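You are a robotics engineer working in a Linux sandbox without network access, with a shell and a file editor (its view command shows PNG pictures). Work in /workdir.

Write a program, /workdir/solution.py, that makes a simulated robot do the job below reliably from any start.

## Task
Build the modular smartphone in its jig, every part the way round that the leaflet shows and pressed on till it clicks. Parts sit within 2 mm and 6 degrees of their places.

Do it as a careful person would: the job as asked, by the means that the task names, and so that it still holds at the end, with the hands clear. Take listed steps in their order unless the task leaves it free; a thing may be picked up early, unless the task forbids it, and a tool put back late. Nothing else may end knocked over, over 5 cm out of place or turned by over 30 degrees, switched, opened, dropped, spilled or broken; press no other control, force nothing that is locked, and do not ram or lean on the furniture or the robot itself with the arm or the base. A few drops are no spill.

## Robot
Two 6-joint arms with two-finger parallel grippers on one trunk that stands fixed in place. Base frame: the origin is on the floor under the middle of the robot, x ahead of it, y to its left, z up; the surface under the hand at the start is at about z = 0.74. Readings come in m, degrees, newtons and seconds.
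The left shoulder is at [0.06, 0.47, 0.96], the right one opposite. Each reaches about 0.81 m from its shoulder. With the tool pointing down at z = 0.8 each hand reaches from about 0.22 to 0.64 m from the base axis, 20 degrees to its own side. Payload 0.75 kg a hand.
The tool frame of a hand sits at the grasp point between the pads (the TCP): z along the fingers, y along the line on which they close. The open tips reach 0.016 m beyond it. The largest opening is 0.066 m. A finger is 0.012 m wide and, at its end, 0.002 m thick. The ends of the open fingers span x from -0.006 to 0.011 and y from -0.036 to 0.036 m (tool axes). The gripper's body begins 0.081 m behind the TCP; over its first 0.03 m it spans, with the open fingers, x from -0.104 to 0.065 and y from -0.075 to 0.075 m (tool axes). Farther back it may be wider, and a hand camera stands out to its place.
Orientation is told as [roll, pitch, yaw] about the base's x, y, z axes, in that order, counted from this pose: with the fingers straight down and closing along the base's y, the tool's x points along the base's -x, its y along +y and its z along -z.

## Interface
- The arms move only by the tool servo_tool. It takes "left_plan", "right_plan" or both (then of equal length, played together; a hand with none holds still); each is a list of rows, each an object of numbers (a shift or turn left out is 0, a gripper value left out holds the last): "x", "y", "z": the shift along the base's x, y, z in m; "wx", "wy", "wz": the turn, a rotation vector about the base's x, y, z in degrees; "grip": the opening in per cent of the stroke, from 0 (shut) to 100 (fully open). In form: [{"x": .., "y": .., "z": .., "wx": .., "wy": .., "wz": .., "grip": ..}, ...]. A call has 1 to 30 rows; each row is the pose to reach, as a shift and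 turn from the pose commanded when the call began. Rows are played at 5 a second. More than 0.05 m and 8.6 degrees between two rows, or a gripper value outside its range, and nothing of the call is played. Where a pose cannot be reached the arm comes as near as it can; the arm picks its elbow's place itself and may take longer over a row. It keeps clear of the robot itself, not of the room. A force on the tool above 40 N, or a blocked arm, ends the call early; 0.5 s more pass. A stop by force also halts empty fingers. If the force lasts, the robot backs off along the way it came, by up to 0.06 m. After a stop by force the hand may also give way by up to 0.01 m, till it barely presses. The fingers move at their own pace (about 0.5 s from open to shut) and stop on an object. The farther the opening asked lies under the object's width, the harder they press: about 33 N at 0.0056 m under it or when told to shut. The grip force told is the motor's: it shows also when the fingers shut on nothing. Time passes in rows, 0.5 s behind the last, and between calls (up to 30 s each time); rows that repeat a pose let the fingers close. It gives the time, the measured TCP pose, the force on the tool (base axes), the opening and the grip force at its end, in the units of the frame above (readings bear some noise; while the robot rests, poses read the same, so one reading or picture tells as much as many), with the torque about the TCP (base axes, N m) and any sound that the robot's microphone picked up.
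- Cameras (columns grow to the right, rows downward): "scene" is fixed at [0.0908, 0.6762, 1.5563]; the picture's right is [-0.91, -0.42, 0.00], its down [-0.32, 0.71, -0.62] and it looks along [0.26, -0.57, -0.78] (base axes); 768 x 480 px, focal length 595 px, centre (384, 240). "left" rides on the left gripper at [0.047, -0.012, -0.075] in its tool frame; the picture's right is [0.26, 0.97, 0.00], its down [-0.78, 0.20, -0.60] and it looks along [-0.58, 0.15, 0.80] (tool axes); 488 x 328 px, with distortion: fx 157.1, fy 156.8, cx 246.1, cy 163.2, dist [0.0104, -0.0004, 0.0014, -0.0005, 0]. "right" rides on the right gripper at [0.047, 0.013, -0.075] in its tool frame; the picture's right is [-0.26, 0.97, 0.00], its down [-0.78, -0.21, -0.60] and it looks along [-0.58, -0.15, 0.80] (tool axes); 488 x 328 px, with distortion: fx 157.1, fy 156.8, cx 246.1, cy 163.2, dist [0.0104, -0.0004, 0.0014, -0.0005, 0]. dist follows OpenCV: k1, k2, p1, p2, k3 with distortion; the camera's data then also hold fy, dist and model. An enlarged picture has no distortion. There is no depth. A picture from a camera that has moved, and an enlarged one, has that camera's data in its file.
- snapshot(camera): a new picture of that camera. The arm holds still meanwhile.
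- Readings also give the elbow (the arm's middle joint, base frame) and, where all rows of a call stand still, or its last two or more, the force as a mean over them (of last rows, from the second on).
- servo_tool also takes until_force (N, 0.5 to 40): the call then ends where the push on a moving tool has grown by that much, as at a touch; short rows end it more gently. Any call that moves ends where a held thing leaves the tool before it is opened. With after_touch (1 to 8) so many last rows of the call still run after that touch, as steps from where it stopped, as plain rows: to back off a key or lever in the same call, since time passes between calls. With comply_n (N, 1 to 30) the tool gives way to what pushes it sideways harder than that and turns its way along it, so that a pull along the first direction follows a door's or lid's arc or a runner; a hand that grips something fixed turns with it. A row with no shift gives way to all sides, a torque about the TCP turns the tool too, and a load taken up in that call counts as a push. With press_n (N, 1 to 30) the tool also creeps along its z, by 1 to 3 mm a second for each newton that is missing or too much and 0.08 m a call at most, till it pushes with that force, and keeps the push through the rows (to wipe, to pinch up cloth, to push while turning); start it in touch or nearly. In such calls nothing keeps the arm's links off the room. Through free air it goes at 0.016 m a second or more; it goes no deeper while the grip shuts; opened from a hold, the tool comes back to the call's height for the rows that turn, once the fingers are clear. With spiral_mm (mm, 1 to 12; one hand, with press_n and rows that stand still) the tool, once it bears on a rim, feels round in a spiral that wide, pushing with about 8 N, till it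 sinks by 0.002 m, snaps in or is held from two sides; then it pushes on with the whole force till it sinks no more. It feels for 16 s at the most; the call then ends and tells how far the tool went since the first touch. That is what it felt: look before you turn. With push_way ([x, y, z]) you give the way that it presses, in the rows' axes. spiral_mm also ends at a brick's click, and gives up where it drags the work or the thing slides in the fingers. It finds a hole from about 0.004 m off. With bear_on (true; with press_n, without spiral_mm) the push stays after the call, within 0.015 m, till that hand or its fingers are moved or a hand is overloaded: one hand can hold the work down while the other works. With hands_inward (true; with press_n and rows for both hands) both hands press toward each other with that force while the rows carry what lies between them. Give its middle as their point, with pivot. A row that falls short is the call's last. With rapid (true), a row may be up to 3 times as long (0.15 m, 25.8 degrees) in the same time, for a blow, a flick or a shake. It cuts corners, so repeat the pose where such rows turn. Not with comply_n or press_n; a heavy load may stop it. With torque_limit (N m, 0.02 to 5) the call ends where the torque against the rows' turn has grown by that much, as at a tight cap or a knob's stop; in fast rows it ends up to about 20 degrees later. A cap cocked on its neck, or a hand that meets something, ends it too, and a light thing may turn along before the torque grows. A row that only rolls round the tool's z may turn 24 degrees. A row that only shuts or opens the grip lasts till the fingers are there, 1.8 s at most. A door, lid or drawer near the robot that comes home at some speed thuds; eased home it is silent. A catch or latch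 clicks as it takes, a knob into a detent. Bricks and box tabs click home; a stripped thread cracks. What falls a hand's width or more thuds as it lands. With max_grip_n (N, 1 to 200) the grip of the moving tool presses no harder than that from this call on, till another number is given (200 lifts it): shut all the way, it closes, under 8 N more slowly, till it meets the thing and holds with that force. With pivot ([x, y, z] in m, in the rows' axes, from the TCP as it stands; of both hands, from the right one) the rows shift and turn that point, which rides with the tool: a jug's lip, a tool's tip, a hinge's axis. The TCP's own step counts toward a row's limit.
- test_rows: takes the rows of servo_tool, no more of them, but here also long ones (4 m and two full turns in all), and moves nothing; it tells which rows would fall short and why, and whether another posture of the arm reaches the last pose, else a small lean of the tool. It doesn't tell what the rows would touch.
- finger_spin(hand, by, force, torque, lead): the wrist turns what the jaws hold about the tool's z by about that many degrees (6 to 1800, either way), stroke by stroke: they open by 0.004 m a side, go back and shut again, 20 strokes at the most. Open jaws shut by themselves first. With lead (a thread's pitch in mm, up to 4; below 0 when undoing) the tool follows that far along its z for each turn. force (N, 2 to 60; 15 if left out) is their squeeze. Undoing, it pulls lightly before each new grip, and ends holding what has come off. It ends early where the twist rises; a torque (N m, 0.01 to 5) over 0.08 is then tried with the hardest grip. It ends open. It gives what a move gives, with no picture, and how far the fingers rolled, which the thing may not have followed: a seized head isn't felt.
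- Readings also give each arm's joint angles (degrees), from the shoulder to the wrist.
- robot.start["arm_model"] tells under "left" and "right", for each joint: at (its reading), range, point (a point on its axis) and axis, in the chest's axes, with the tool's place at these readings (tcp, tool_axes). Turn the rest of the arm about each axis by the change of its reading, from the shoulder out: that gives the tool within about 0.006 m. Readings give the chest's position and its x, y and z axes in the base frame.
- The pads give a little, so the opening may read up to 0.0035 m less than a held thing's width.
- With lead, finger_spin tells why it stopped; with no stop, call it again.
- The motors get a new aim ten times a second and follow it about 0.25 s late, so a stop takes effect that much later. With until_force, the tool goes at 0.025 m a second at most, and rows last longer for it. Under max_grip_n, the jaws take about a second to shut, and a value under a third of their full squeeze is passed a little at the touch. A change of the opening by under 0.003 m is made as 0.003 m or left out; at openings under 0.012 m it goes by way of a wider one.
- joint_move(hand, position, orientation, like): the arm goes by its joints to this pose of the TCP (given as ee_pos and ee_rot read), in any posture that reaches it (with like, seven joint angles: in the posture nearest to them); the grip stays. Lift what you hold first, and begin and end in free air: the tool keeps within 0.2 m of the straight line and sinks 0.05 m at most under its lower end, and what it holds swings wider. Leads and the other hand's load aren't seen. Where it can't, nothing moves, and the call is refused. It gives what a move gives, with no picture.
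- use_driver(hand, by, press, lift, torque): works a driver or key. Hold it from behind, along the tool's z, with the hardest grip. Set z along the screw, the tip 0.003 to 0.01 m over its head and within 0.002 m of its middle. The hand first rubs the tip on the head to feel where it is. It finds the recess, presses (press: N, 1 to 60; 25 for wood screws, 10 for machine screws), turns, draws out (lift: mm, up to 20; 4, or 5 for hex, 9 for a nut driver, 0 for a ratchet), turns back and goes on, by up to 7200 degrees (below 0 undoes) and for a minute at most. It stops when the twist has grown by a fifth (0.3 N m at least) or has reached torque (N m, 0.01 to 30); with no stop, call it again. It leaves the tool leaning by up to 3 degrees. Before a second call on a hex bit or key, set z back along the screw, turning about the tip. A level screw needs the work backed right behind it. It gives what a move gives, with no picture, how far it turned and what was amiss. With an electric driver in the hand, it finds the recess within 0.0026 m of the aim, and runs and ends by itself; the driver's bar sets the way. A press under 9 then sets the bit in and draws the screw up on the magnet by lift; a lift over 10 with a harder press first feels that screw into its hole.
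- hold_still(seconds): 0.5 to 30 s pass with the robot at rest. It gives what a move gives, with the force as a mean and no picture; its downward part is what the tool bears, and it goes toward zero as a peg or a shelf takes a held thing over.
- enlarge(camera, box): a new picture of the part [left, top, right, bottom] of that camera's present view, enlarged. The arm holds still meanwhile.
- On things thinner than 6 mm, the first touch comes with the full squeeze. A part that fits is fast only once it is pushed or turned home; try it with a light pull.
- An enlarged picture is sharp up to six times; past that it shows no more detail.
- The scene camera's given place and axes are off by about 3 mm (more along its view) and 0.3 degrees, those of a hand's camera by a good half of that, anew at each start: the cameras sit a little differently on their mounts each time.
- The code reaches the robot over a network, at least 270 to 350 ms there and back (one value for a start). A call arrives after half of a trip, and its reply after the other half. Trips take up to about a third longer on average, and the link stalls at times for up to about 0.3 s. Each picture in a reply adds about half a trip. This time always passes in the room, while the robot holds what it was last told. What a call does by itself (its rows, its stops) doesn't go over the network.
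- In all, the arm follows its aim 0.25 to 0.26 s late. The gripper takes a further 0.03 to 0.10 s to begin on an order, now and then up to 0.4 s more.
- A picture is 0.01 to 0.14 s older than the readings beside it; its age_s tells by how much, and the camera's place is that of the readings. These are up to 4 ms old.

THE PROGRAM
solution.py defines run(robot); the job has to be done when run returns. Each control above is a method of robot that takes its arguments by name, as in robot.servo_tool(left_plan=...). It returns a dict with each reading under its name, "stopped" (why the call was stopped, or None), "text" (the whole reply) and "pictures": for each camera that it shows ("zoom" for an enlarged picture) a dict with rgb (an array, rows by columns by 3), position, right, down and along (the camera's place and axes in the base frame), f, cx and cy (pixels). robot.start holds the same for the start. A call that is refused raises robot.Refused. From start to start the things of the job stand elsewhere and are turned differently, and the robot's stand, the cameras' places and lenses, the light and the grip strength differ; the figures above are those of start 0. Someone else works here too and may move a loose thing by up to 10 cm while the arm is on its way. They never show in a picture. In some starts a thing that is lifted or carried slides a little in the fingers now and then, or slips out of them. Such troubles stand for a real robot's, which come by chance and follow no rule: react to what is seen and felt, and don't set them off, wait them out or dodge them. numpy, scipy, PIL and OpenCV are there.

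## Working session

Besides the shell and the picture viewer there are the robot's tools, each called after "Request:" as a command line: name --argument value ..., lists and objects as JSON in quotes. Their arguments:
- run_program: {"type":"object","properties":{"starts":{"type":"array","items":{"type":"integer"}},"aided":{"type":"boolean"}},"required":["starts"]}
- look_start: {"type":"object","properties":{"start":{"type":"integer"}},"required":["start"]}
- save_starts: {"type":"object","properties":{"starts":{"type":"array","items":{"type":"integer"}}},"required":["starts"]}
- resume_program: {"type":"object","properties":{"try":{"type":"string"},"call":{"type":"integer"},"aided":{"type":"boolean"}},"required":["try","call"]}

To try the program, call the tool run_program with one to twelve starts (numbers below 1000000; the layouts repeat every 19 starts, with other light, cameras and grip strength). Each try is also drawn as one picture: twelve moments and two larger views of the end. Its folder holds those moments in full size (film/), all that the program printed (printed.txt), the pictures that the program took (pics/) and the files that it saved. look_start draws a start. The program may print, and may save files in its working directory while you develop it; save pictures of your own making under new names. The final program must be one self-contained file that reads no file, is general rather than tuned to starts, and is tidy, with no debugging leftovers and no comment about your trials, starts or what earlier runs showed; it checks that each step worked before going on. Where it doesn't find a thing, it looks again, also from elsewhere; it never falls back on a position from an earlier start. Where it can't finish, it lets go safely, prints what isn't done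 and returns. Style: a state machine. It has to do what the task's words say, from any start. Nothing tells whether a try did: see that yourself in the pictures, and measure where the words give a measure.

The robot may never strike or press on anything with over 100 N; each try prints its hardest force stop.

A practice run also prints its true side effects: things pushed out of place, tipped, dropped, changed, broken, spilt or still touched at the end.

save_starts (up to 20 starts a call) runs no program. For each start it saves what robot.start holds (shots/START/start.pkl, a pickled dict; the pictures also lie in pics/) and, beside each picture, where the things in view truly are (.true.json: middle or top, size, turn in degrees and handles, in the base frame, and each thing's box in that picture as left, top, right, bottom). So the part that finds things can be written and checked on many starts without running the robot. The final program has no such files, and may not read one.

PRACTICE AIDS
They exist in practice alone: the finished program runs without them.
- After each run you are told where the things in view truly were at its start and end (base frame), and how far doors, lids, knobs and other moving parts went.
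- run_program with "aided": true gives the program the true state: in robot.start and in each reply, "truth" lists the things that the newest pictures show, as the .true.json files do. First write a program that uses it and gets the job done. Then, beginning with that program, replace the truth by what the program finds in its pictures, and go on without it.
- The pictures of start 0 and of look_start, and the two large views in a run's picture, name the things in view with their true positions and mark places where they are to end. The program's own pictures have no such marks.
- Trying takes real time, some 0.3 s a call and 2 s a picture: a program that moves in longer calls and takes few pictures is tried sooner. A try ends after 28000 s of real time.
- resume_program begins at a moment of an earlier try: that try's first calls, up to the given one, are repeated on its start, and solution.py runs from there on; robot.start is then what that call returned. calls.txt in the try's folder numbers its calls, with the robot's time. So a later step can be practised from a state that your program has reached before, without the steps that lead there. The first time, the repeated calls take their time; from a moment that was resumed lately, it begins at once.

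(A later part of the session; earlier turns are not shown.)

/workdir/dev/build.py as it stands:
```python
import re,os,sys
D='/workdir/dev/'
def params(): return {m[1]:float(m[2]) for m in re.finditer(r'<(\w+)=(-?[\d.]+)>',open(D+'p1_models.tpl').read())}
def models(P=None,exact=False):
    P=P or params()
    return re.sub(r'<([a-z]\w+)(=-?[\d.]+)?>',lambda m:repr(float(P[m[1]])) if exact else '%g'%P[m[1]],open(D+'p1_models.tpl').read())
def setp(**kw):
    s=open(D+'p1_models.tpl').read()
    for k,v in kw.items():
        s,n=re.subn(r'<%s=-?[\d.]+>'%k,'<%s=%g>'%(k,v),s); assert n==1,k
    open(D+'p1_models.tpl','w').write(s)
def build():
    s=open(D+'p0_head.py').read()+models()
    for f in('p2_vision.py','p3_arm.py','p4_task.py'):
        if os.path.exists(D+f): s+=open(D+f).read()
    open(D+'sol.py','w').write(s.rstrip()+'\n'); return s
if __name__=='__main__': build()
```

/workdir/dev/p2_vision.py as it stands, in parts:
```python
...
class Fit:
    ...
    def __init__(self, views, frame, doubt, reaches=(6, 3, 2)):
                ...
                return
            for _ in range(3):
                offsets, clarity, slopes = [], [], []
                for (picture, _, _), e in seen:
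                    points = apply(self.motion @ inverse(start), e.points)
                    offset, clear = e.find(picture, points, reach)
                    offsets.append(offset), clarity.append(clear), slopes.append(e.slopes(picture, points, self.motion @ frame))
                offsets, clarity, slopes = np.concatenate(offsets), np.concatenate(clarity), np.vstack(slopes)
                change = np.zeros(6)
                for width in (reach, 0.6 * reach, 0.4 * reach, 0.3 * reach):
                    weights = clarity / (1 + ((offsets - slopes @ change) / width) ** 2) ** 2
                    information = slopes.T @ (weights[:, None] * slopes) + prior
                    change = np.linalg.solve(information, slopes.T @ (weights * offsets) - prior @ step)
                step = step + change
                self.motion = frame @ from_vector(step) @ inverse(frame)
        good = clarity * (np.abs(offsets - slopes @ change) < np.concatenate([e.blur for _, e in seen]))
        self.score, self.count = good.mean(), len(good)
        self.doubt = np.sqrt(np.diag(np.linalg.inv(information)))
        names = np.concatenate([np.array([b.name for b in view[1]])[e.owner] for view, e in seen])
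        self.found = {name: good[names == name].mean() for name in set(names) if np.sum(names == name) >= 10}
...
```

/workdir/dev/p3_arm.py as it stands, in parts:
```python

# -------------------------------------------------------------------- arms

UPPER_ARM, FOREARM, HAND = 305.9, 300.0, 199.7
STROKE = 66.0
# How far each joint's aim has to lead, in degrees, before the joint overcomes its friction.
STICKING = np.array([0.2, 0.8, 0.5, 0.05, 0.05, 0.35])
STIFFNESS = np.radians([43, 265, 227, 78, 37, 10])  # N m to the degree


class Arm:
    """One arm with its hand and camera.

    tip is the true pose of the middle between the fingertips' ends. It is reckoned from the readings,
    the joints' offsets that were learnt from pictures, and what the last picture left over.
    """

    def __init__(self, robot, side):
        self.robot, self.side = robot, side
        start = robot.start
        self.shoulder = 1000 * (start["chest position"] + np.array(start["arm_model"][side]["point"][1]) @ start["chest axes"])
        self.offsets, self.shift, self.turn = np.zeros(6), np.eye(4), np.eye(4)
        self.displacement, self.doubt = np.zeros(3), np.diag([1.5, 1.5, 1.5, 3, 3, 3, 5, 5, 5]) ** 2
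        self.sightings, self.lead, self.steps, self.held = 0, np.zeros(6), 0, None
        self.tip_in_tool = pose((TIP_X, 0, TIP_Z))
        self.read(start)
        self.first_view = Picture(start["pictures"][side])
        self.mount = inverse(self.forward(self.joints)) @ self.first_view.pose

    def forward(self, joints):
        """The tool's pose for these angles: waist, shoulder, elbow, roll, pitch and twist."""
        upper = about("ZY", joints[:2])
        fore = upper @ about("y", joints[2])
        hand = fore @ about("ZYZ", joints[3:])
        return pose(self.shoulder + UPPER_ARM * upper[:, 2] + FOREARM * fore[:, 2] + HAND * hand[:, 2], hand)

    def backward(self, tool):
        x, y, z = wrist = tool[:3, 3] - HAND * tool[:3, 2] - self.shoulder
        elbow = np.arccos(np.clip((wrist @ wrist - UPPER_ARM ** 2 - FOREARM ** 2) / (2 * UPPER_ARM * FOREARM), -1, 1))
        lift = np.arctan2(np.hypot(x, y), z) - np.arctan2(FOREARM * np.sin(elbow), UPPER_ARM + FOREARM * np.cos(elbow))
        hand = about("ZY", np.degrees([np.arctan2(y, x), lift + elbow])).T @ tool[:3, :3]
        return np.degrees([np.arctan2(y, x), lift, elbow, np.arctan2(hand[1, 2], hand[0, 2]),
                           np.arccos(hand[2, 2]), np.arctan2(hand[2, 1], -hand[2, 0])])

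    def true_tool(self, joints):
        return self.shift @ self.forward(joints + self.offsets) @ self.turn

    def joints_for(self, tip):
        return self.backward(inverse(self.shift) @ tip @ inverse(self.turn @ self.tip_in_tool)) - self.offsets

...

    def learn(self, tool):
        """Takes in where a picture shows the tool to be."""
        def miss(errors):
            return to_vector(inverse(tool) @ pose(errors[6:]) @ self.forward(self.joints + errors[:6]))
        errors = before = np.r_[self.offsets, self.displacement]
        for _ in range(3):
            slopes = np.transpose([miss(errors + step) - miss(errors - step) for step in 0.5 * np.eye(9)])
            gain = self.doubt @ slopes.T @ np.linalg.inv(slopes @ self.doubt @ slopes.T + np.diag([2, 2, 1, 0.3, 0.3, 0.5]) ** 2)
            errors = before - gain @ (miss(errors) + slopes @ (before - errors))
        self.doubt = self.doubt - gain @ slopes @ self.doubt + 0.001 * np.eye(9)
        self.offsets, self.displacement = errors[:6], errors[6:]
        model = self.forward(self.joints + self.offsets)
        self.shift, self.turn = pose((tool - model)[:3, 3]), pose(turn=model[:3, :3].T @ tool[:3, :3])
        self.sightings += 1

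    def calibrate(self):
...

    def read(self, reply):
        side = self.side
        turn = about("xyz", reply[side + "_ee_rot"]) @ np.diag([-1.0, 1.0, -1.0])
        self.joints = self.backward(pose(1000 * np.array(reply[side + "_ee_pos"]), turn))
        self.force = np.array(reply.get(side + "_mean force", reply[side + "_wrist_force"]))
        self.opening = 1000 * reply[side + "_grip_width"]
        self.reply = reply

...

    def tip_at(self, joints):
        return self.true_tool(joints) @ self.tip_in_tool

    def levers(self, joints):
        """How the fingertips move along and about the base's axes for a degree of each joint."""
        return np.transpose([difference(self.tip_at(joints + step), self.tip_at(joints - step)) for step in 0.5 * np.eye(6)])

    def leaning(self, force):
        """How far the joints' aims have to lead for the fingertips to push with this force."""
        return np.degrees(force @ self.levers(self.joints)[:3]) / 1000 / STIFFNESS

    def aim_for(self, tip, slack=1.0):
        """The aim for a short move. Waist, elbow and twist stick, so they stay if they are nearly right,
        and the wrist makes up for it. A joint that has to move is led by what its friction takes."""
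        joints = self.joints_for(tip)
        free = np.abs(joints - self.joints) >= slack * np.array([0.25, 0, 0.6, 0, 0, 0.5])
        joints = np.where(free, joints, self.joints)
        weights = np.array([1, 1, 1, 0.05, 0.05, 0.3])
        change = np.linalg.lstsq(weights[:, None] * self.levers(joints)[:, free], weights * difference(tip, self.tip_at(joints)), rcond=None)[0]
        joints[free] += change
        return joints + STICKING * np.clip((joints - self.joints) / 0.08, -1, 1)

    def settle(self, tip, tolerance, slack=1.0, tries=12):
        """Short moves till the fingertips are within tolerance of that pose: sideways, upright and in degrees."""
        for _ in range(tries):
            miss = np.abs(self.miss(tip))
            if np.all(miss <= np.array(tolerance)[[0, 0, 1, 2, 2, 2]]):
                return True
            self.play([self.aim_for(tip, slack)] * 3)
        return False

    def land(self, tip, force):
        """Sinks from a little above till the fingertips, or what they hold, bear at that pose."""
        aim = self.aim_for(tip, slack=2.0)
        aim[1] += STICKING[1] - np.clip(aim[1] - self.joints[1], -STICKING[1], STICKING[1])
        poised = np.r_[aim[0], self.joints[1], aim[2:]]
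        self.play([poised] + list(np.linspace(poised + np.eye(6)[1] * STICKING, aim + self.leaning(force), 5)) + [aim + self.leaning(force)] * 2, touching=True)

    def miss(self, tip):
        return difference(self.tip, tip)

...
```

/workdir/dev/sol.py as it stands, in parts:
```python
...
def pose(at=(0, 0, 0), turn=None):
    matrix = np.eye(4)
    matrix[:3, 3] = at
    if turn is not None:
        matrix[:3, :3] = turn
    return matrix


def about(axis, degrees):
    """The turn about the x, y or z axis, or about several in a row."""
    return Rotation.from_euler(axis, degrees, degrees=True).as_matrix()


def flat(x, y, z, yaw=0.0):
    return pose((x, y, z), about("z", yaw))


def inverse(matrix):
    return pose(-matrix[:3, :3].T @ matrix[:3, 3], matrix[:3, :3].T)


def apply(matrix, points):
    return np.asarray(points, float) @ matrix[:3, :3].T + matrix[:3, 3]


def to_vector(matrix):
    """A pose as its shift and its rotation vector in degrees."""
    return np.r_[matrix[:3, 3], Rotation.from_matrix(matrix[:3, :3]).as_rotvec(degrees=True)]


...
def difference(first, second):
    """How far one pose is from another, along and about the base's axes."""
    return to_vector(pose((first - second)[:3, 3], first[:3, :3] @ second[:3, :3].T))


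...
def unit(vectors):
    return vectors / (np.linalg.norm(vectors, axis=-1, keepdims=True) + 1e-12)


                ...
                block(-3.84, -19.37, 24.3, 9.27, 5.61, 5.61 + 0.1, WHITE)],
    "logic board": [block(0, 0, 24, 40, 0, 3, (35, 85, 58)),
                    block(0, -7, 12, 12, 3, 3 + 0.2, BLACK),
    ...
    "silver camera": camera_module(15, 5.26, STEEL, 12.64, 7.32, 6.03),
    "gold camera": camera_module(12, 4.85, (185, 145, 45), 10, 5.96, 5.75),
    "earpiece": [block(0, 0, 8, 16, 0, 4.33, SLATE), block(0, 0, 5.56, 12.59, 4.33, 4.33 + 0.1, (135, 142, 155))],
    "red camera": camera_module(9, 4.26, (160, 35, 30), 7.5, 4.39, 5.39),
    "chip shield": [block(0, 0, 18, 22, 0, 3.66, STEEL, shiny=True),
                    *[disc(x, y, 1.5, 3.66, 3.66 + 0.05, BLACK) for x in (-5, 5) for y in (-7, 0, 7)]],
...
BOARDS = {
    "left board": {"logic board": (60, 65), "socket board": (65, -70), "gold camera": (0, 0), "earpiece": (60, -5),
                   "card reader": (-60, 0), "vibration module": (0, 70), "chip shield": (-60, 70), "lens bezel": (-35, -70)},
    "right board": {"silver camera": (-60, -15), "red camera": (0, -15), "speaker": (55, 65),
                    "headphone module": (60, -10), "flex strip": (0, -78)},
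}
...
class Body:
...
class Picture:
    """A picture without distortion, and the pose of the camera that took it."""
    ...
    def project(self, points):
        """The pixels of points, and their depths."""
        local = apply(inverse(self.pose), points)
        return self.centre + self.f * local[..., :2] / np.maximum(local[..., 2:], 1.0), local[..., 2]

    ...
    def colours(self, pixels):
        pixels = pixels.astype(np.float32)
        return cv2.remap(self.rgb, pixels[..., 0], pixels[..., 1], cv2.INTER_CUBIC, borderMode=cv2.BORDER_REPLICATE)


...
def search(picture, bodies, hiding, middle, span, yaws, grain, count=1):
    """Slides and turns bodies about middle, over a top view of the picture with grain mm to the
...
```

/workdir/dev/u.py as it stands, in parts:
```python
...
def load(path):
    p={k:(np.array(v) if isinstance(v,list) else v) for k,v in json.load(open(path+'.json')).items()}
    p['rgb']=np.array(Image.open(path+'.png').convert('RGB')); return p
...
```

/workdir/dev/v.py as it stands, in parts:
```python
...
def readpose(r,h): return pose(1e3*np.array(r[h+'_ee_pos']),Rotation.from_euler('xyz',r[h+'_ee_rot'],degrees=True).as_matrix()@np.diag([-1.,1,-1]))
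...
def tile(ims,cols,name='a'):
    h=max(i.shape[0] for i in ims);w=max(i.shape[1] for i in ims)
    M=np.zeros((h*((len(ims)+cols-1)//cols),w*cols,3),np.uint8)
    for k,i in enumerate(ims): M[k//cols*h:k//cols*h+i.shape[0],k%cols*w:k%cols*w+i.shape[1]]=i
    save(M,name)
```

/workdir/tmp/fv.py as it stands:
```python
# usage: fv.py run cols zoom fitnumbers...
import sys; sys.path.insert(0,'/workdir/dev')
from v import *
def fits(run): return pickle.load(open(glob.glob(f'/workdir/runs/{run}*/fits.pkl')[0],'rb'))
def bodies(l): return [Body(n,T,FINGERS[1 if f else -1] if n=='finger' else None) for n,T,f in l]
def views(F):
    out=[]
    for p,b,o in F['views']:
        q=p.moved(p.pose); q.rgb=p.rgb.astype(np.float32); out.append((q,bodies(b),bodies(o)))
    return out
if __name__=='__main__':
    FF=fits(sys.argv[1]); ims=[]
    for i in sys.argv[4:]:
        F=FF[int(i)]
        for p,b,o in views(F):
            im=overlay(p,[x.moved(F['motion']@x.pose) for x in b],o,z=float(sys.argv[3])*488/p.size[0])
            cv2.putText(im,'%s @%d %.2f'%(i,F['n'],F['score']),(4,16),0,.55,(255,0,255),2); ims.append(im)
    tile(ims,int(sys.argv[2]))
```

View /workdir/tmp/a.png

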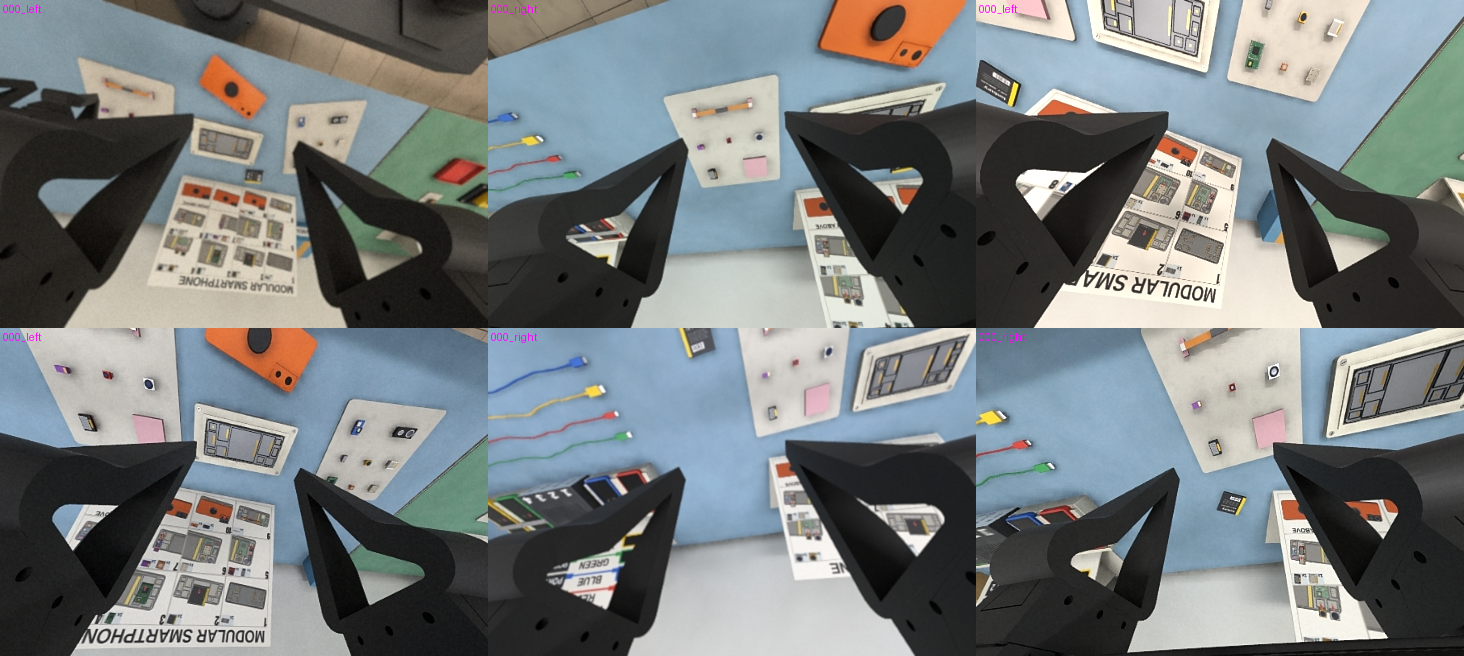

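```bash
cd /workdir; cat > tmp/s1.py <<'E'
import sys; sys.path.insert(0,'dev')
from v import *
LL=pickle.load(open('tmp/layouts.pkl','rb'))
for s in range(19):
    p=Picture(pickle.load(open(f'shots/{s}/start.pkl','rb'))['pictures']['scene']); T=LL[s]; row=[]; t=time.time()
    for n in ('jig','left board','right board','back shell','battery'):
        z=757 if n=='jig' else 740
        at=flat(400,100,z,-90); B=[Body(n,at)]+[Body(k,at@flat(x,y,12)) for k,(x,y) in BOARDS.get(n,{}).items()]
        hits=search(p,B,[],at[:3,3],520,range(0,360,6),3 if n!='battery' else 2,2)
        e=[difference(M@at,T[n]) for sc,M in hits]
        row.append('%s %.2f/%.2f d%3d y%4d'%(n[:5],hits[0][0],hits[1][0],np.hypot(*e[0][:2]),e[0][5]))
    print(s,' | '.join(row),'%.0fs'%(time.time()-t),flush=True)
E
timeout 570 python tmp/s1.py
```

```text
0 jig 0.81/0.72 d  4 y   0 | left  0.74/0.74 d  5 y   2 | right 0.55/0.54 d536 y  13 | back  0.94/0.83 d  7 y   0 | batte 0.69/0.63 d  3 y   3 15s
1 jig 0.81/0.63 d  8 y   0 | left  0.69/0.59 d  5 y   0 | right 0.84/0.66 d 10 y  -1 | back  0.90/0.81 d  6 y   0 | batte 0.86/0.78 d 15 y   5 15s
2 jig 0.79/0.73 d  3 y   0 | left  0.77/0.58 d  6 y   0 | right 0.64/0.49 d  2 y  -1 | back  0.66/0.60 d  1 y   2 | batte 0.68/0.64 d 11 y   5 16s
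3 jig 0.79/0.66 d  5 y   0 | left  0.70/0.68 d  7 y  -2 | right 0.86/0.63 d  5 y   1 | back  0.89/0.84 d  7 y   1 | batte 0.84/0.79 d  6 y   0 16s
4 jig 0.84/0.73 d  4 y   0 | left  0.80/0.56 d  9 y   0 | right 0.86/0.74 d  4 y   1 | back  0.95/0.86 d  7 y  -1 | batte 0.84/0.80 d  4 y  -2 15s
5 jig 0.76/0.63 d 10 y   0 | left  0.70/0.64 d 10 y  -2 | right 0.77/0.70 d 10 y   3 | back  0.90/0.86 d 10 y   2 | batte 0.83/0.80 d 11 y  -2 15s
6 jig 0.77/0.70 d  7 y   0 | left  0.83/0.76 d 10 y  -2 | right 0.61/0.51 d 14 y  -1 | back  0.86/0.80 d 11 y  -1 | batte 0.57/0.55 d 13 y 169 15s
7 jig 0.77/0.70 d  5 y   0 | left  0.77/0.73 d  5 y   3 | right 0.73/0.52 d  7 y  -1 | back  0.89/0.89 d  8 y  -1 | batte 0.74/0.71 d  1 y  -6 16s
8 jig 0.82/0.70 d  3 y   0 | left  0.83/0.66 d  3 y   1 | right 0.67/0.66 d  1 y  -3 | back  0.90/0.87 d  3 y  -2 | batte 0.82/0.81 d  1 y   3 16s
9 jig 0.85/0.74 d  4 y   0 | left  0.78/0.67 d  2 y  -2 | right 0.88/0.55 d 10 y   0 | back  0.91/0.82 d  6 y   0 | batte 0.78/0.78 d 11 y  -4 16s
10 jig 0.80/0.71 d  1 y   0 | left  0.71/0.67 d  6 y  -2 | right 0.81/0.53 d  3 y   0 | back  0.87/0.87 d  5 y   4 | batte 0.71/0.62 d  2 y   1 15s
11 jig 0.50/0.46 d  3 y   0 | left  0.78/0.57 d  2 y  -1 | right 0.61/0.55 d  5 y   0 | back  0.42/0.40 d  3 y   0 | batte 0.71/0.62 d  3 y   4 14s
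12 jig 0.85/0.71 d  2 y   0 | left  0.86/0.54 d  4 y   0 | right 0.80/0.63 d  8 y  -1 | back  0.87/0.87 d  4 y   5 | batte 0.83/0.72 d  3 y   1 15s
13 jig 0.76/0.59 d 13 y   0 | left  0.68/0.52 d 12 y   0 | right 0.78/0.63 d 12 y  -2 | back  0.81/0.80 d 17 y   0 | batte 0.63/0.63 d 19 y   9 16s
14 jig 0.32/0.31 d  4 y   0 | left  0.79/0.54 d  5 y   0 | right 0.77/0.53 d  3 y   0 | back  0.59/0.57 d  6 y  -3 | batte 0.83/0.78 d  3 y   2 15s
15 jig 0.50/0.44 d 13 y   0 | left  0.76/0.69 d  8 y  -2 | right 0.57/0.53 d 15 y   0 | back  0.32/0.31 d 10 y  -3 | batte 0.80/0.73 d 17 y  -1 15s
16 jig 0.83/0.75 d  8 y   0 | left  0.85/0.57 d  3 y   0 | right 0.83/0.67 d 17 y   1 | back  0.92/0.85 d  8 y   0 | batte 0.76/0.69 d 24 y   1 15s
17 jig 0.83/0.71 d  4 y   0 | left  0.84/0.58 d 10 y   1 | right 0.73/0.70 d  3 y   2 | back  0.90/0.89 d  8 y   2 | batte 0.86/0.82 d 15 y  -2 15s
18 jig 0.80/0.70 d  6 y   0 | left  0.70/0.61 d  2 y  -1 | right 0.72/0.52 d  8 y   1 | back  0.75/0.72 d  6 y   2 | batte 0.71/0.67 d  7 y   0 15s
```

```bash
cd /workdir; ls runs/019_start3/pics | head -8; cat runs/019_start3/pics/$(ls runs/019_start3/pics | grep json | sed -n 5p); cat > tmp/j3.py <<'E'
import sys; sys.path.insert(0,'dev')
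from v import *
st,log=pickle.load(open(glob.glob(f'runs/019*/log.pkl')[0],'rb'))
js=sorted(f for f in glob.glob('runs/019*/pics/*zoom*.json') if 'true' not in f); print(len(js))
i=0
for n,name,k,r in log:
    if name=='servo_tool': last=r; rows=len(k.get('left_plan',[]))
    if name=='enlarge':
        if i==0: print(r.keys(), r['text'])
        d=json.load(open(js[i])); i+=1
        ee=readpose(last,'left'); c=1e3*np.array(d['position']); A=np.array([d['right'],d['down'],d['along']]).T
        if n<130: print(n,rows,c-apply(ee,(47.09,-11.61,-75.3)),Rotation.from_matrix(A@(ee[:3,:3]@np.array([[0.25608,-0.77672,-0.57544],[0.96665,0.20483,0.1537],[-0.00152,-0.59561,0.80327]])).T).as_rotvec(degrees=True))
E
python tmp/j3.py
```

```text
000_left.json
000_left.png
000_right.json
000_right.png
000_scene.json
000_scene.png
004_zoom.json
004_zoom.png
{"position": [0.3719, 0.1305, 0.9287], "right": [-0.2566, 0.9665, 0.005], "down": [0.7792, 0.2038, 0.5928], "along": [0.5719, 0.156, -0.8053], "f": 191.8, "cx": 230.4, "cy": 198.2, "age_s": 0.104}66
dict_keys(['stopped', 'text', '3.62 times; it has an f, cx and cy of its own', 'truth']) 3.62 times; it has an f, cx and cy of its own
3 10 [ 0.27 -0.05 -0.2 ] [-0.05 -0.04 -0.07]
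4 10 [ 0.37 -0.05 -0.2 ] [-0.06 -0.05 -0.07]
6 15 [0.86 0.82 0.05] [ 0.19 -0.01 -0.01]
8 16 [0.34 0.23 0.01] [0.04 0.01 0.04]
12 3 [ 0.1  -0.14  0.32] [-0.01 -0.04 -0.02]
18 3 [0.53 0.02 0.49] [ 0.08 -0.   -0.05]
20 10 [0.09 0.17 0.09] [-0.06 -0.08 -0.03]
23 3 [-0.1   0.17 -0.09] [-0.01 -0.01 -0.06]
27 8 [-0.09 -0.01  0.1 ] [ 0.01  0.   -0.04]
28 8 [-0.09 -0.01  0.1 ] [ 0.02  0.01 -0.04]
31 2 [-0.03 -0.12  0.07] [-0.04  0.02 -0.02]
51 3 [-0.02  0.06  0.33] [ 0.05  0.02 -0.02]
53 21 [ 0.56  1.08 -0.39] [ 0.13  0.06 -0.06]
57 3 [1.13 1.12 0.03] [ 0.15  0.09 -0.04]
62 3 [0.76 1.27 0.17] [ 0.13  0.01 -0.01]
64 12 [ 0.76  0.96 -0.01] [0.15 0.06 0.01]
66 3 [0.92 0.9  0.04] [ 0.14  0.   -0.05]
68 8 [0.91 1.07 0.05] [0.2  0.05 0.02]
69 8 [ 0.91  1.07 -0.05] [0.19 0.06 0.03]
72 2 [ 0.57  0.82 -0.26] [0.11 0.19 0.02]
91 3 [ 0.91  0.89 -0.27] [ 0.11 -0.01 -0.02]
93 12 [0.98 1.08 0.08] [0.22 0.04 0.04]
96 3 [0.9  1.48 0.31] [0.13 0.04 0.03]
101 3 [0.91 1.17 0.13] [0.21 0.06 0.02]
103 9 [ 1.19  1.07 -0.22] [ 0.22  0.06 -0.04]
106 3 [ 0.89  1.09 -0.07] [0.15 0.04 0.01]
108 8 [ 1.53  1.01 -0.17] [0.19 0.   0.02]
109 8 [ 1.53  1.01 -0.17] [ 0.19 -0.    0.02]
112 2 [ 0.79  0.85 -0.08] [ 0.21  0.   -0.07]
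126 3 [ 1.06  1.03 -0.09] [0.15 0.02 0.01]
128 16 [-0.05  0.14  0.12] [0.02 0.02 0.03]
```

```bash
cd /workdir; python - <<'E'
s=open('dev/p3_arm.py').read()
head='''
# -------------------------------------------------------------------- arms

UPPER_ARM, FOREARM, HAND = 305.9, 300.0, 199.7
STROKE = 66.0
SHOULDER = np.eye(6)[1]
# For each joint, in degrees: how far its aim has to lead before it overcomes its friction,
# and how far it strays from move to move.
STICKING = np.array([0.22, 0.25, 0.4, 0.03, 0.03, 0.3])
STRAYING = np.array([0.12, 0.12, 0.2, 0.13, 0.22, 0.15])
STIFFNESS = np.radians([43, 265, 227, 78, 37, 10])  # N m to the degree


class Trouble(Exception):
    """A step didn't work."""


'''
a=s.index('class Arm:'); b=s.index('    def read(self, reply):')
mid=s[a:b]
mid=mid.replace("self.sightings, self.lead, self.steps, self.held = 0, np.zeros(6), 0, None",
"self.lead, self.friction = np.zeros(6), STICKING.copy()\n        self.unsure = np.array([np.diag([0.7, 0.4 * band]) ** 2 for band in STICKING])\n        self.held, self.clicks = None, 0")
mid=mid.replace('''    def learn(self, tool):
        """Takes in where a picture shows the tool to be."""
        def miss(errors):
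            return to_vector(inverse(tool) @ pose(errors[6:]) @ self.forward(self.joints + errors[:6]))''','''    def learn(self, tool, doubt):
        """Takes in where a picture shows the tool to be, with that doubt along and about the base's axes."""
        def miss(errors):
            return difference(pose(errors[6:]) @ self.forward(self.joints + errors[:6]), tool)''')
mid=mid.replace("np.diag([2, 2, 1, 0.3, 0.3, 0.5]) ** 2","np.diag(doubt) ** 2").replace("        self.sightings += 1\n","")
tail='''    def tip_at(self, joints):
        return self.true_tool(joints) @ self.tip_in_tool

    def miss(self, tip):
        return difference(self.tip, tip)

    def levers(self, joints):
        """How the fingertips move along and about the base's axes for a degree of each joint."""
        return np.transpose([difference(self.tip_at(joints + step), self.tip_at(joints - step)) for step in 0.5 * np.eye(6)])

    def leaning(self, force):
        """How far the joints' aims have to lead for the fingertips to push down with this force."""
        return -np.degrees(force * self.levers(self.joints)[2]) / 1000 / STIFFNESS

    def sticking(self, joints):
        """The shoulder sticks the more, the farther the arm reaches out."""
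        return self.friction + SHOULDER * np.linalg.norm((self.forward(joints)[:3, 3] - self.shoulder)[:2]) / 1000

    def read(self, reply):
        side = self.side
        turn = about("xyz", reply[side + "_ee_rot"]) @ np.diag([-1.0, 1.0, -1.0])
        self.joints = self.backward(pose(1000 * np.array(reply[side + "_ee_pos"]), turn))
        self.force = np.array(reply.get(side + "_mean force", reply[side + "_wrist_force"]))
        self.opening = 1000 * reply[side + "_grip_width"]
        heard = "".join(line for line in reply["text"].splitlines() if line.startswith("heard"))
        self.clicks += heard.count("snap") + heard.count("click")

    def play(self, aims, opening=None):
        """Leads the joints' aim through these angles, a row for each, or more where the step is long."""
        played = [self.joints + self.lead]
        for joints in aims:
            step = np.linalg.norm(difference(self.forward(joints), self.forward(played[-1])).reshape(2, 3), axis=1)
            played += list(np.linspace(played[-1], joints, 2 + int(np.max(step / (45, 8))))[1:])
        grip = {} if opening is None else {"grip": float(np.clip(100 * opening / STROKE, 0, 100))}
        for first in range(0, len(played) - 1, 30):
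            start, *tools = [self.forward(joints) for joints in played[first:first + 31]]
            steps = [(difference(tool, start) / (1000, 1000, 1000, 1, 1, 1)).round(6).tolist() for tool in tools]
            rows = [dict(zip(("x", "y", "z", "wx", "wy", "wz"), step), **grip) for step in steps]
            reply = self.robot.servo_tool(**{self.side + "_plan": rows})
            self.read(reply)
            if reply["stopped"]:
                self.lead = np.zeros(6)
                self.unsure[:, 0, 0] += 0.5
                raise Trouble(reply["stopped"])
        self.lead = played[-1] - self.joints

    def follow(self, path, ways, opening=None):
        """Moves through these angles in free air. Each joint is led by its friction in the way that it
        goes, and is left at rest in the end. Where the joints stop tells about their aims and friction."""
        travelled = np.abs(path[-1] - self.joints).max()
        aims = [joints + way * self.sticking(joints) for joints, way in zip([self.joints, *path], [ways[0], *ways])]
        self.play(aims + aims[-1:] * 2 + [path[-1]], opening)
        self.unsure += np.diag([0.03 + min(0.03 * travelled, 0.7), 0.01]) ** 2
        slopes = np.c_[np.ones(6), ways[-1]]
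        spread = np.einsum("jab,jb->ja", self.unsure, slopes)
        noise = STRAYING ** 2 + ((1 - np.abs(ways[-1])) * 2 * self.friction) ** 2
        gain = spread / (np.sum(spread * slopes, axis=1) + noise)[:, None]
        self.unsure -= gain[:, :, None] * spread[:, None, :]
        self.friction = np.clip(self.friction + gain[:, 1] * self.lead, 0, 3 * STICKING)
        self.lead = self.lead * (1 - gain[:, 0])

    def line(self, start, end):
        """Joint angles close together between these two, with the wrist on a straight line."""
        first, last = self.forward(start), self.forward(end)
        path = [start]
        for share in np.linspace(0, 1, 31)[1:]:
            blend = first + share * (last - first)
            wrist = pose(blend[:3, 3] - HAND * blend[:3, 2] + HAND * unit(blend[:3, 2]), np.c_[blend[:3, :2], unit(blend[:3, 2])])
            path.append(np.r_[self.backward(wrist)[:5], start[5] + share * (end[5] - start[5])])
        return np.array(path)

    def travel(self, *tips, opening=None):
        """Goes through these poses on straight lines."""
        path, ways = [self.joints], []
        for tip in tips:
            line = self.line(path[-1], self.joints_for(tip))
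            tools = [self.forward(joints) for joints in line]
            steps = np.array([difference(a, b) for a, b in zip(tools, tools[1:])]).reshape(-1, 2, 3)
            rows = np.r_[0, np.cumsum((np.linalg.norm(steps, axis=2) / (20, 6)).max(1))]
            marks = np.linspace(0, rows[-1], int(rows[-1]) + 2)
            leg = np.transpose([np.interp(marks, rows, angles) for angles in line.T])
            path += list(leg[1:])
            ways += list(np.clip(np.diff(leg, axis=0) / 0.08, -1, 1))
        self.follow(path[1:], ways, opening)

    def nearest(self, tip, slack):
        """The joint angles for a short move. Waist, elbow and twist stick, so they stay where they
        are nearly right, and the wrist makes up for it."""
        joints = self.joints_for(tip)
        free = np.abs(joints - self.joints) >= slack * np.array([0.25, 0, 0.6, 0, 0, 0.5])
        joints = np.where(free, joints, self.joints)
        weights = np.array([1, 1, 1, 0.05, 0.05, 0.3])
        wanted = weights * difference(tip, self.tip_at(joints))
        joints[free] += np.linalg.lstsq(weights[:, None] * self.levers(joints)[:, free], wanted, rcond=None)[0]
        return joints

    def step(self, tip, slack=1.0):
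        """A short, slow move."""
        joints = self.nearest(tip, slack)
        rows = 1 + int(np.linalg.norm(self.miss(tip)[:3]) / 2.5)
        self.follow(np.linspace(self.joints, joints, rows + 1)[1:], [np.clip((joints - self.joints) / 0.08, -1, 1)] * rows)

    def settle(self, tip, tolerance, slack=1.0):
        """Short moves till the fingertips are within tolerance of that pose: sideways, upright and in degrees."""
        for attempt in range(20):
            if np.all(np.abs(self.miss(tip)) <= np.array(tolerance)[[0, 0, 1, 2, 2, 2]] * (1 + attempt / 15)):
                return
            self.step(tip, slack)
        raise Trouble("the hand doesn't come to its place")

    def land(self, tip, slack, force=3.0):
        """Sinks from a little above till the fingertips, or what they hold, bear at about that pose, and eases off."""
        joints = self.nearest(tip, slack)
        lead = np.maximum(np.clip((joints - self.joints) / 0.08, -1, 1), 2 * SHOULDER - 1) * self.sticking(joints)
        poised = np.where(SHOULDER, self.joints, joints)
        lean = self.leaning(force)
        rest = SHOULDER * lead
        self.play([poised + lead - rest] * 2 + list(np.linspace(poised, joints + lean, 6) + rest) + [joints + lean + rest, joints, joints])

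    def press(self, forces):
        """Pushes down with one force after the other till something clicks, and eases off."""
        joints, clicks, lean = self.joints, self.clicks, self.leaning(1.0)
        poised = joints + SHOULDER * self.sticking(joints)
        for low, high in zip([0, *forces], forces):
            self.play([poised + force * lean for force in [*np.linspace(low, high, 4), high, high]])
            if self.clicks > clicks or self.force[2] > 31:
                break
        self.play([poised + share * high * lean for share in (0.6, 0.3, 0)] + [self.joints] * 2)

    def grip(self, opening):
        self.play([self.joints + self.lead] * 3, opening)
'''
open('dev/p3_arm.py','w').write(head+mid+tail)
s=open('dev/p2_vision.py').read()
s=s.replace('''                    weights = clarity / (1 + ((offsets - slopes @ change) / width) ** 2) ** 2
''','''                    weights = trust * clarity / (1 + ((offsets - slopes @ change) / width) ** 2) ** 2
''').replace('''                change = np.zeros(6)
''','''                change, trust = np.zeros(6), min(1.0, 200 / len(offsets))
''')
open('dev/p2_vision.py','w').write(s)
E
python - <<'E'
import sys; sys.path.insert(0,'/workdir/dev'); sys.path.insert(0,'/workdir/tmp')
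from fv import *
FF=fits('019')
ims=[]
for i in (93 if len(FF)>93 else 69,58,48):
    F=FF[min(i,len(FF)-1)]; print(i,F['n'],[b[0] for b in F['views'][0][1]])
for i,F in enumerate(FF):
    if F['views'][0][1][0][0]=='left board': print(i,F['n'],len(F['views'][0][1]),end='; ')
E
```

```text
69 265 ['left board', 'card reader', 'lens bezel']
58 216 ['left board', 'socket board', 'card reader', 'lens bezel']
48 174 ['vibration module']
3 8 9; 14 53 8; 25 93 7; 36 128 6; 47 168 5; 58 216 4; 69 265 3; 
```

```bash
cd /workdir; python tmp/fv.py 019 2 1.7 69 47 61 32
```

```text
(no output)
```

View /workdir/tmp/a.png

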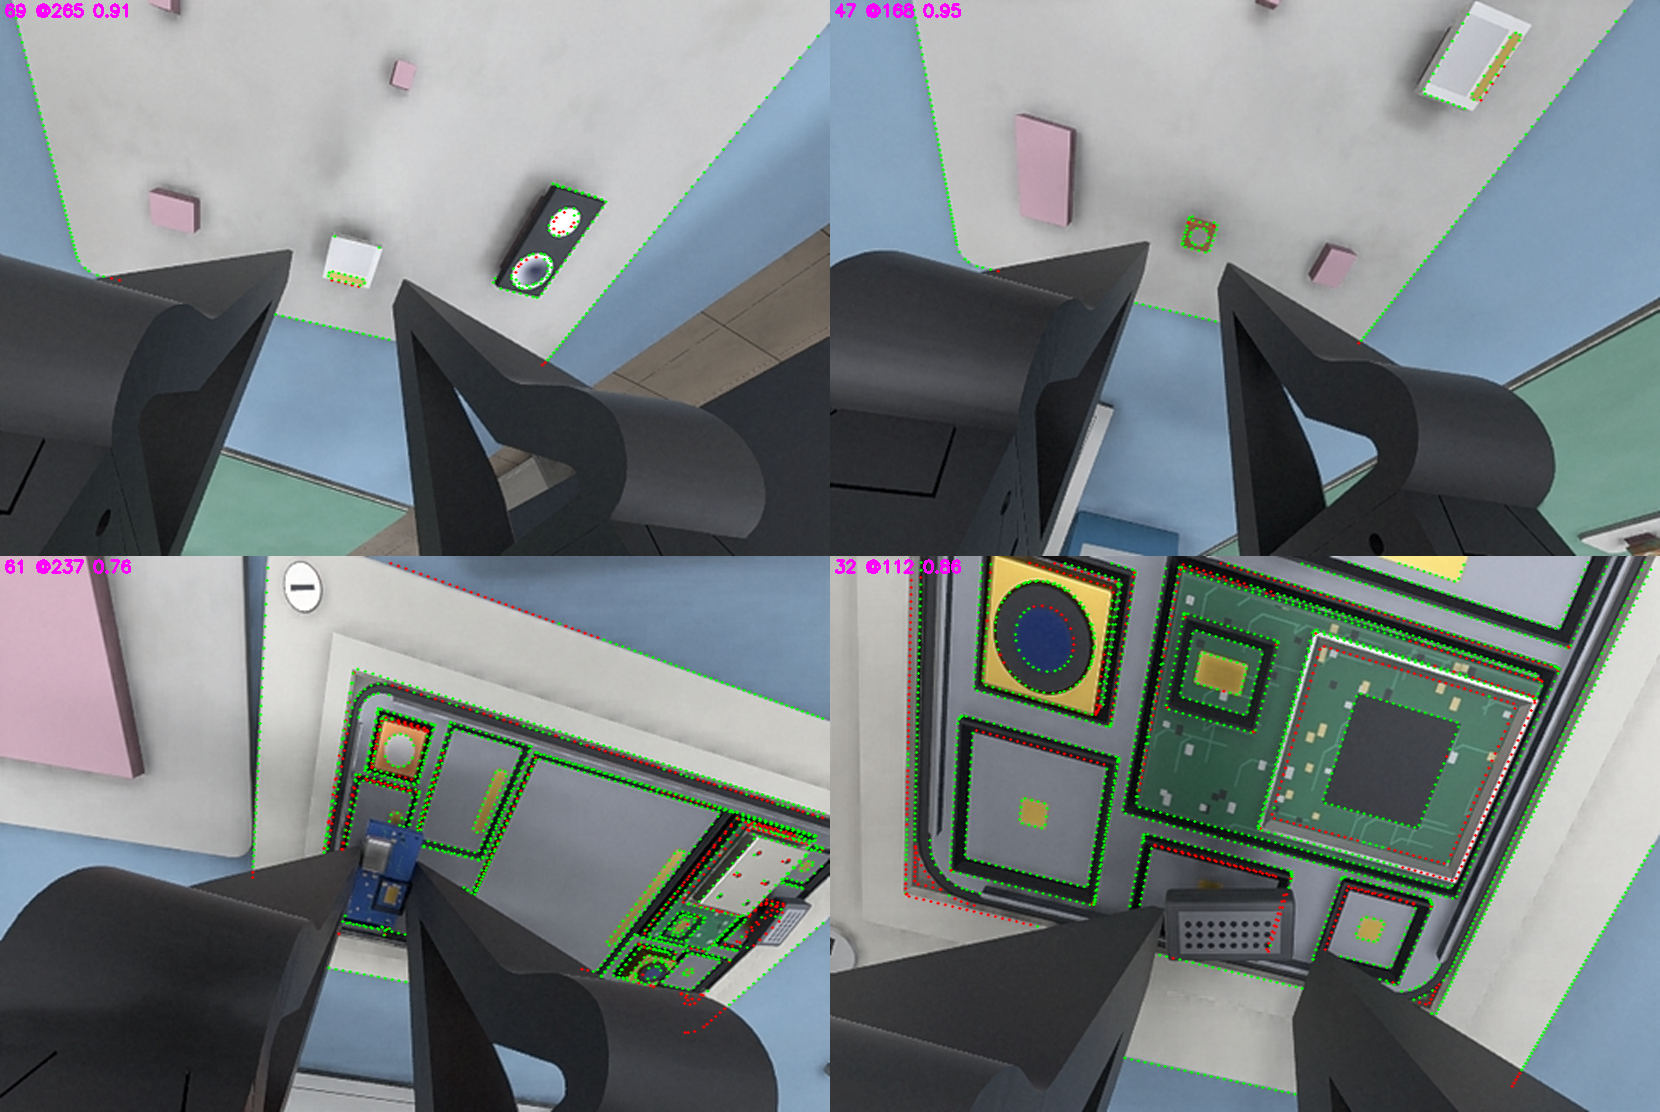

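```bash
cd /workdir; cat > tmp/p1.py <<'E'
import sys; sys.path.insert(0,'/workdir/dev'); sys.path.insert(0,'/workdir/tmp')
from fv import *
FF=fits('019'); ims=[]
for i,names in ((69,['gold camera','chip shield']),(58,['logic board','earpiece','gold camera']),(47,['logic board','chip shield','gold camera']),(25,['logic board','gold camera'])):
    F=FF[i]; p,b,o=views(F)[0]; B=F['motion']@b[0].pose
    for n in names:
        x,y=BOARDS['left board'][n]; g=np.arange(-20,20,.125)
        X,Y=np.meshgrid(g,g); P=apply(B,np.dstack([x+X,y-Y,12+0*X]))
        im=np.clip(p.colours(p.project(P)[0]),0,255).astype(np.uint8)
        for k in range(0,320,16):
            cv2.line(im,(k,0),(k,10 if k%80 else 20),(0,0,0)); cv2.line(im,(0,k),(10 if k%80 else 20,k),(0,0,0))
        l,w,_=SIZES[n]; cv2.rectangle(im,(int(160-4*l),int(160-4*w)),(int(160+4*l),int(160+4*w)),(255,0,0))
        cv2.putText(im,n,(30,310),0,.5,(0,0,255)); ims.append(im)
tile(ims,5)
E
python tmp/p1.py; cp tmp/a.png tmp/b.png; python - <<'E'
import sys; sys.path.insert(0,'/workdir/dev'); sys.path.insert(0,'/workdir/tmp')
from fv import *
FF=fits('019'); ims=[]
for i in (1,2,6,34):
    p,b,o=views(FF[i])[0]; ims.append(cv2.resize(np.clip(p.rgb*1.3-70,0,255).astype(np.uint8),None,fx=1.7,fy=1.7,interpolation=cv2.INTER_CUBIC))
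tile(ims,2)
E
```

```text
(no output)
```

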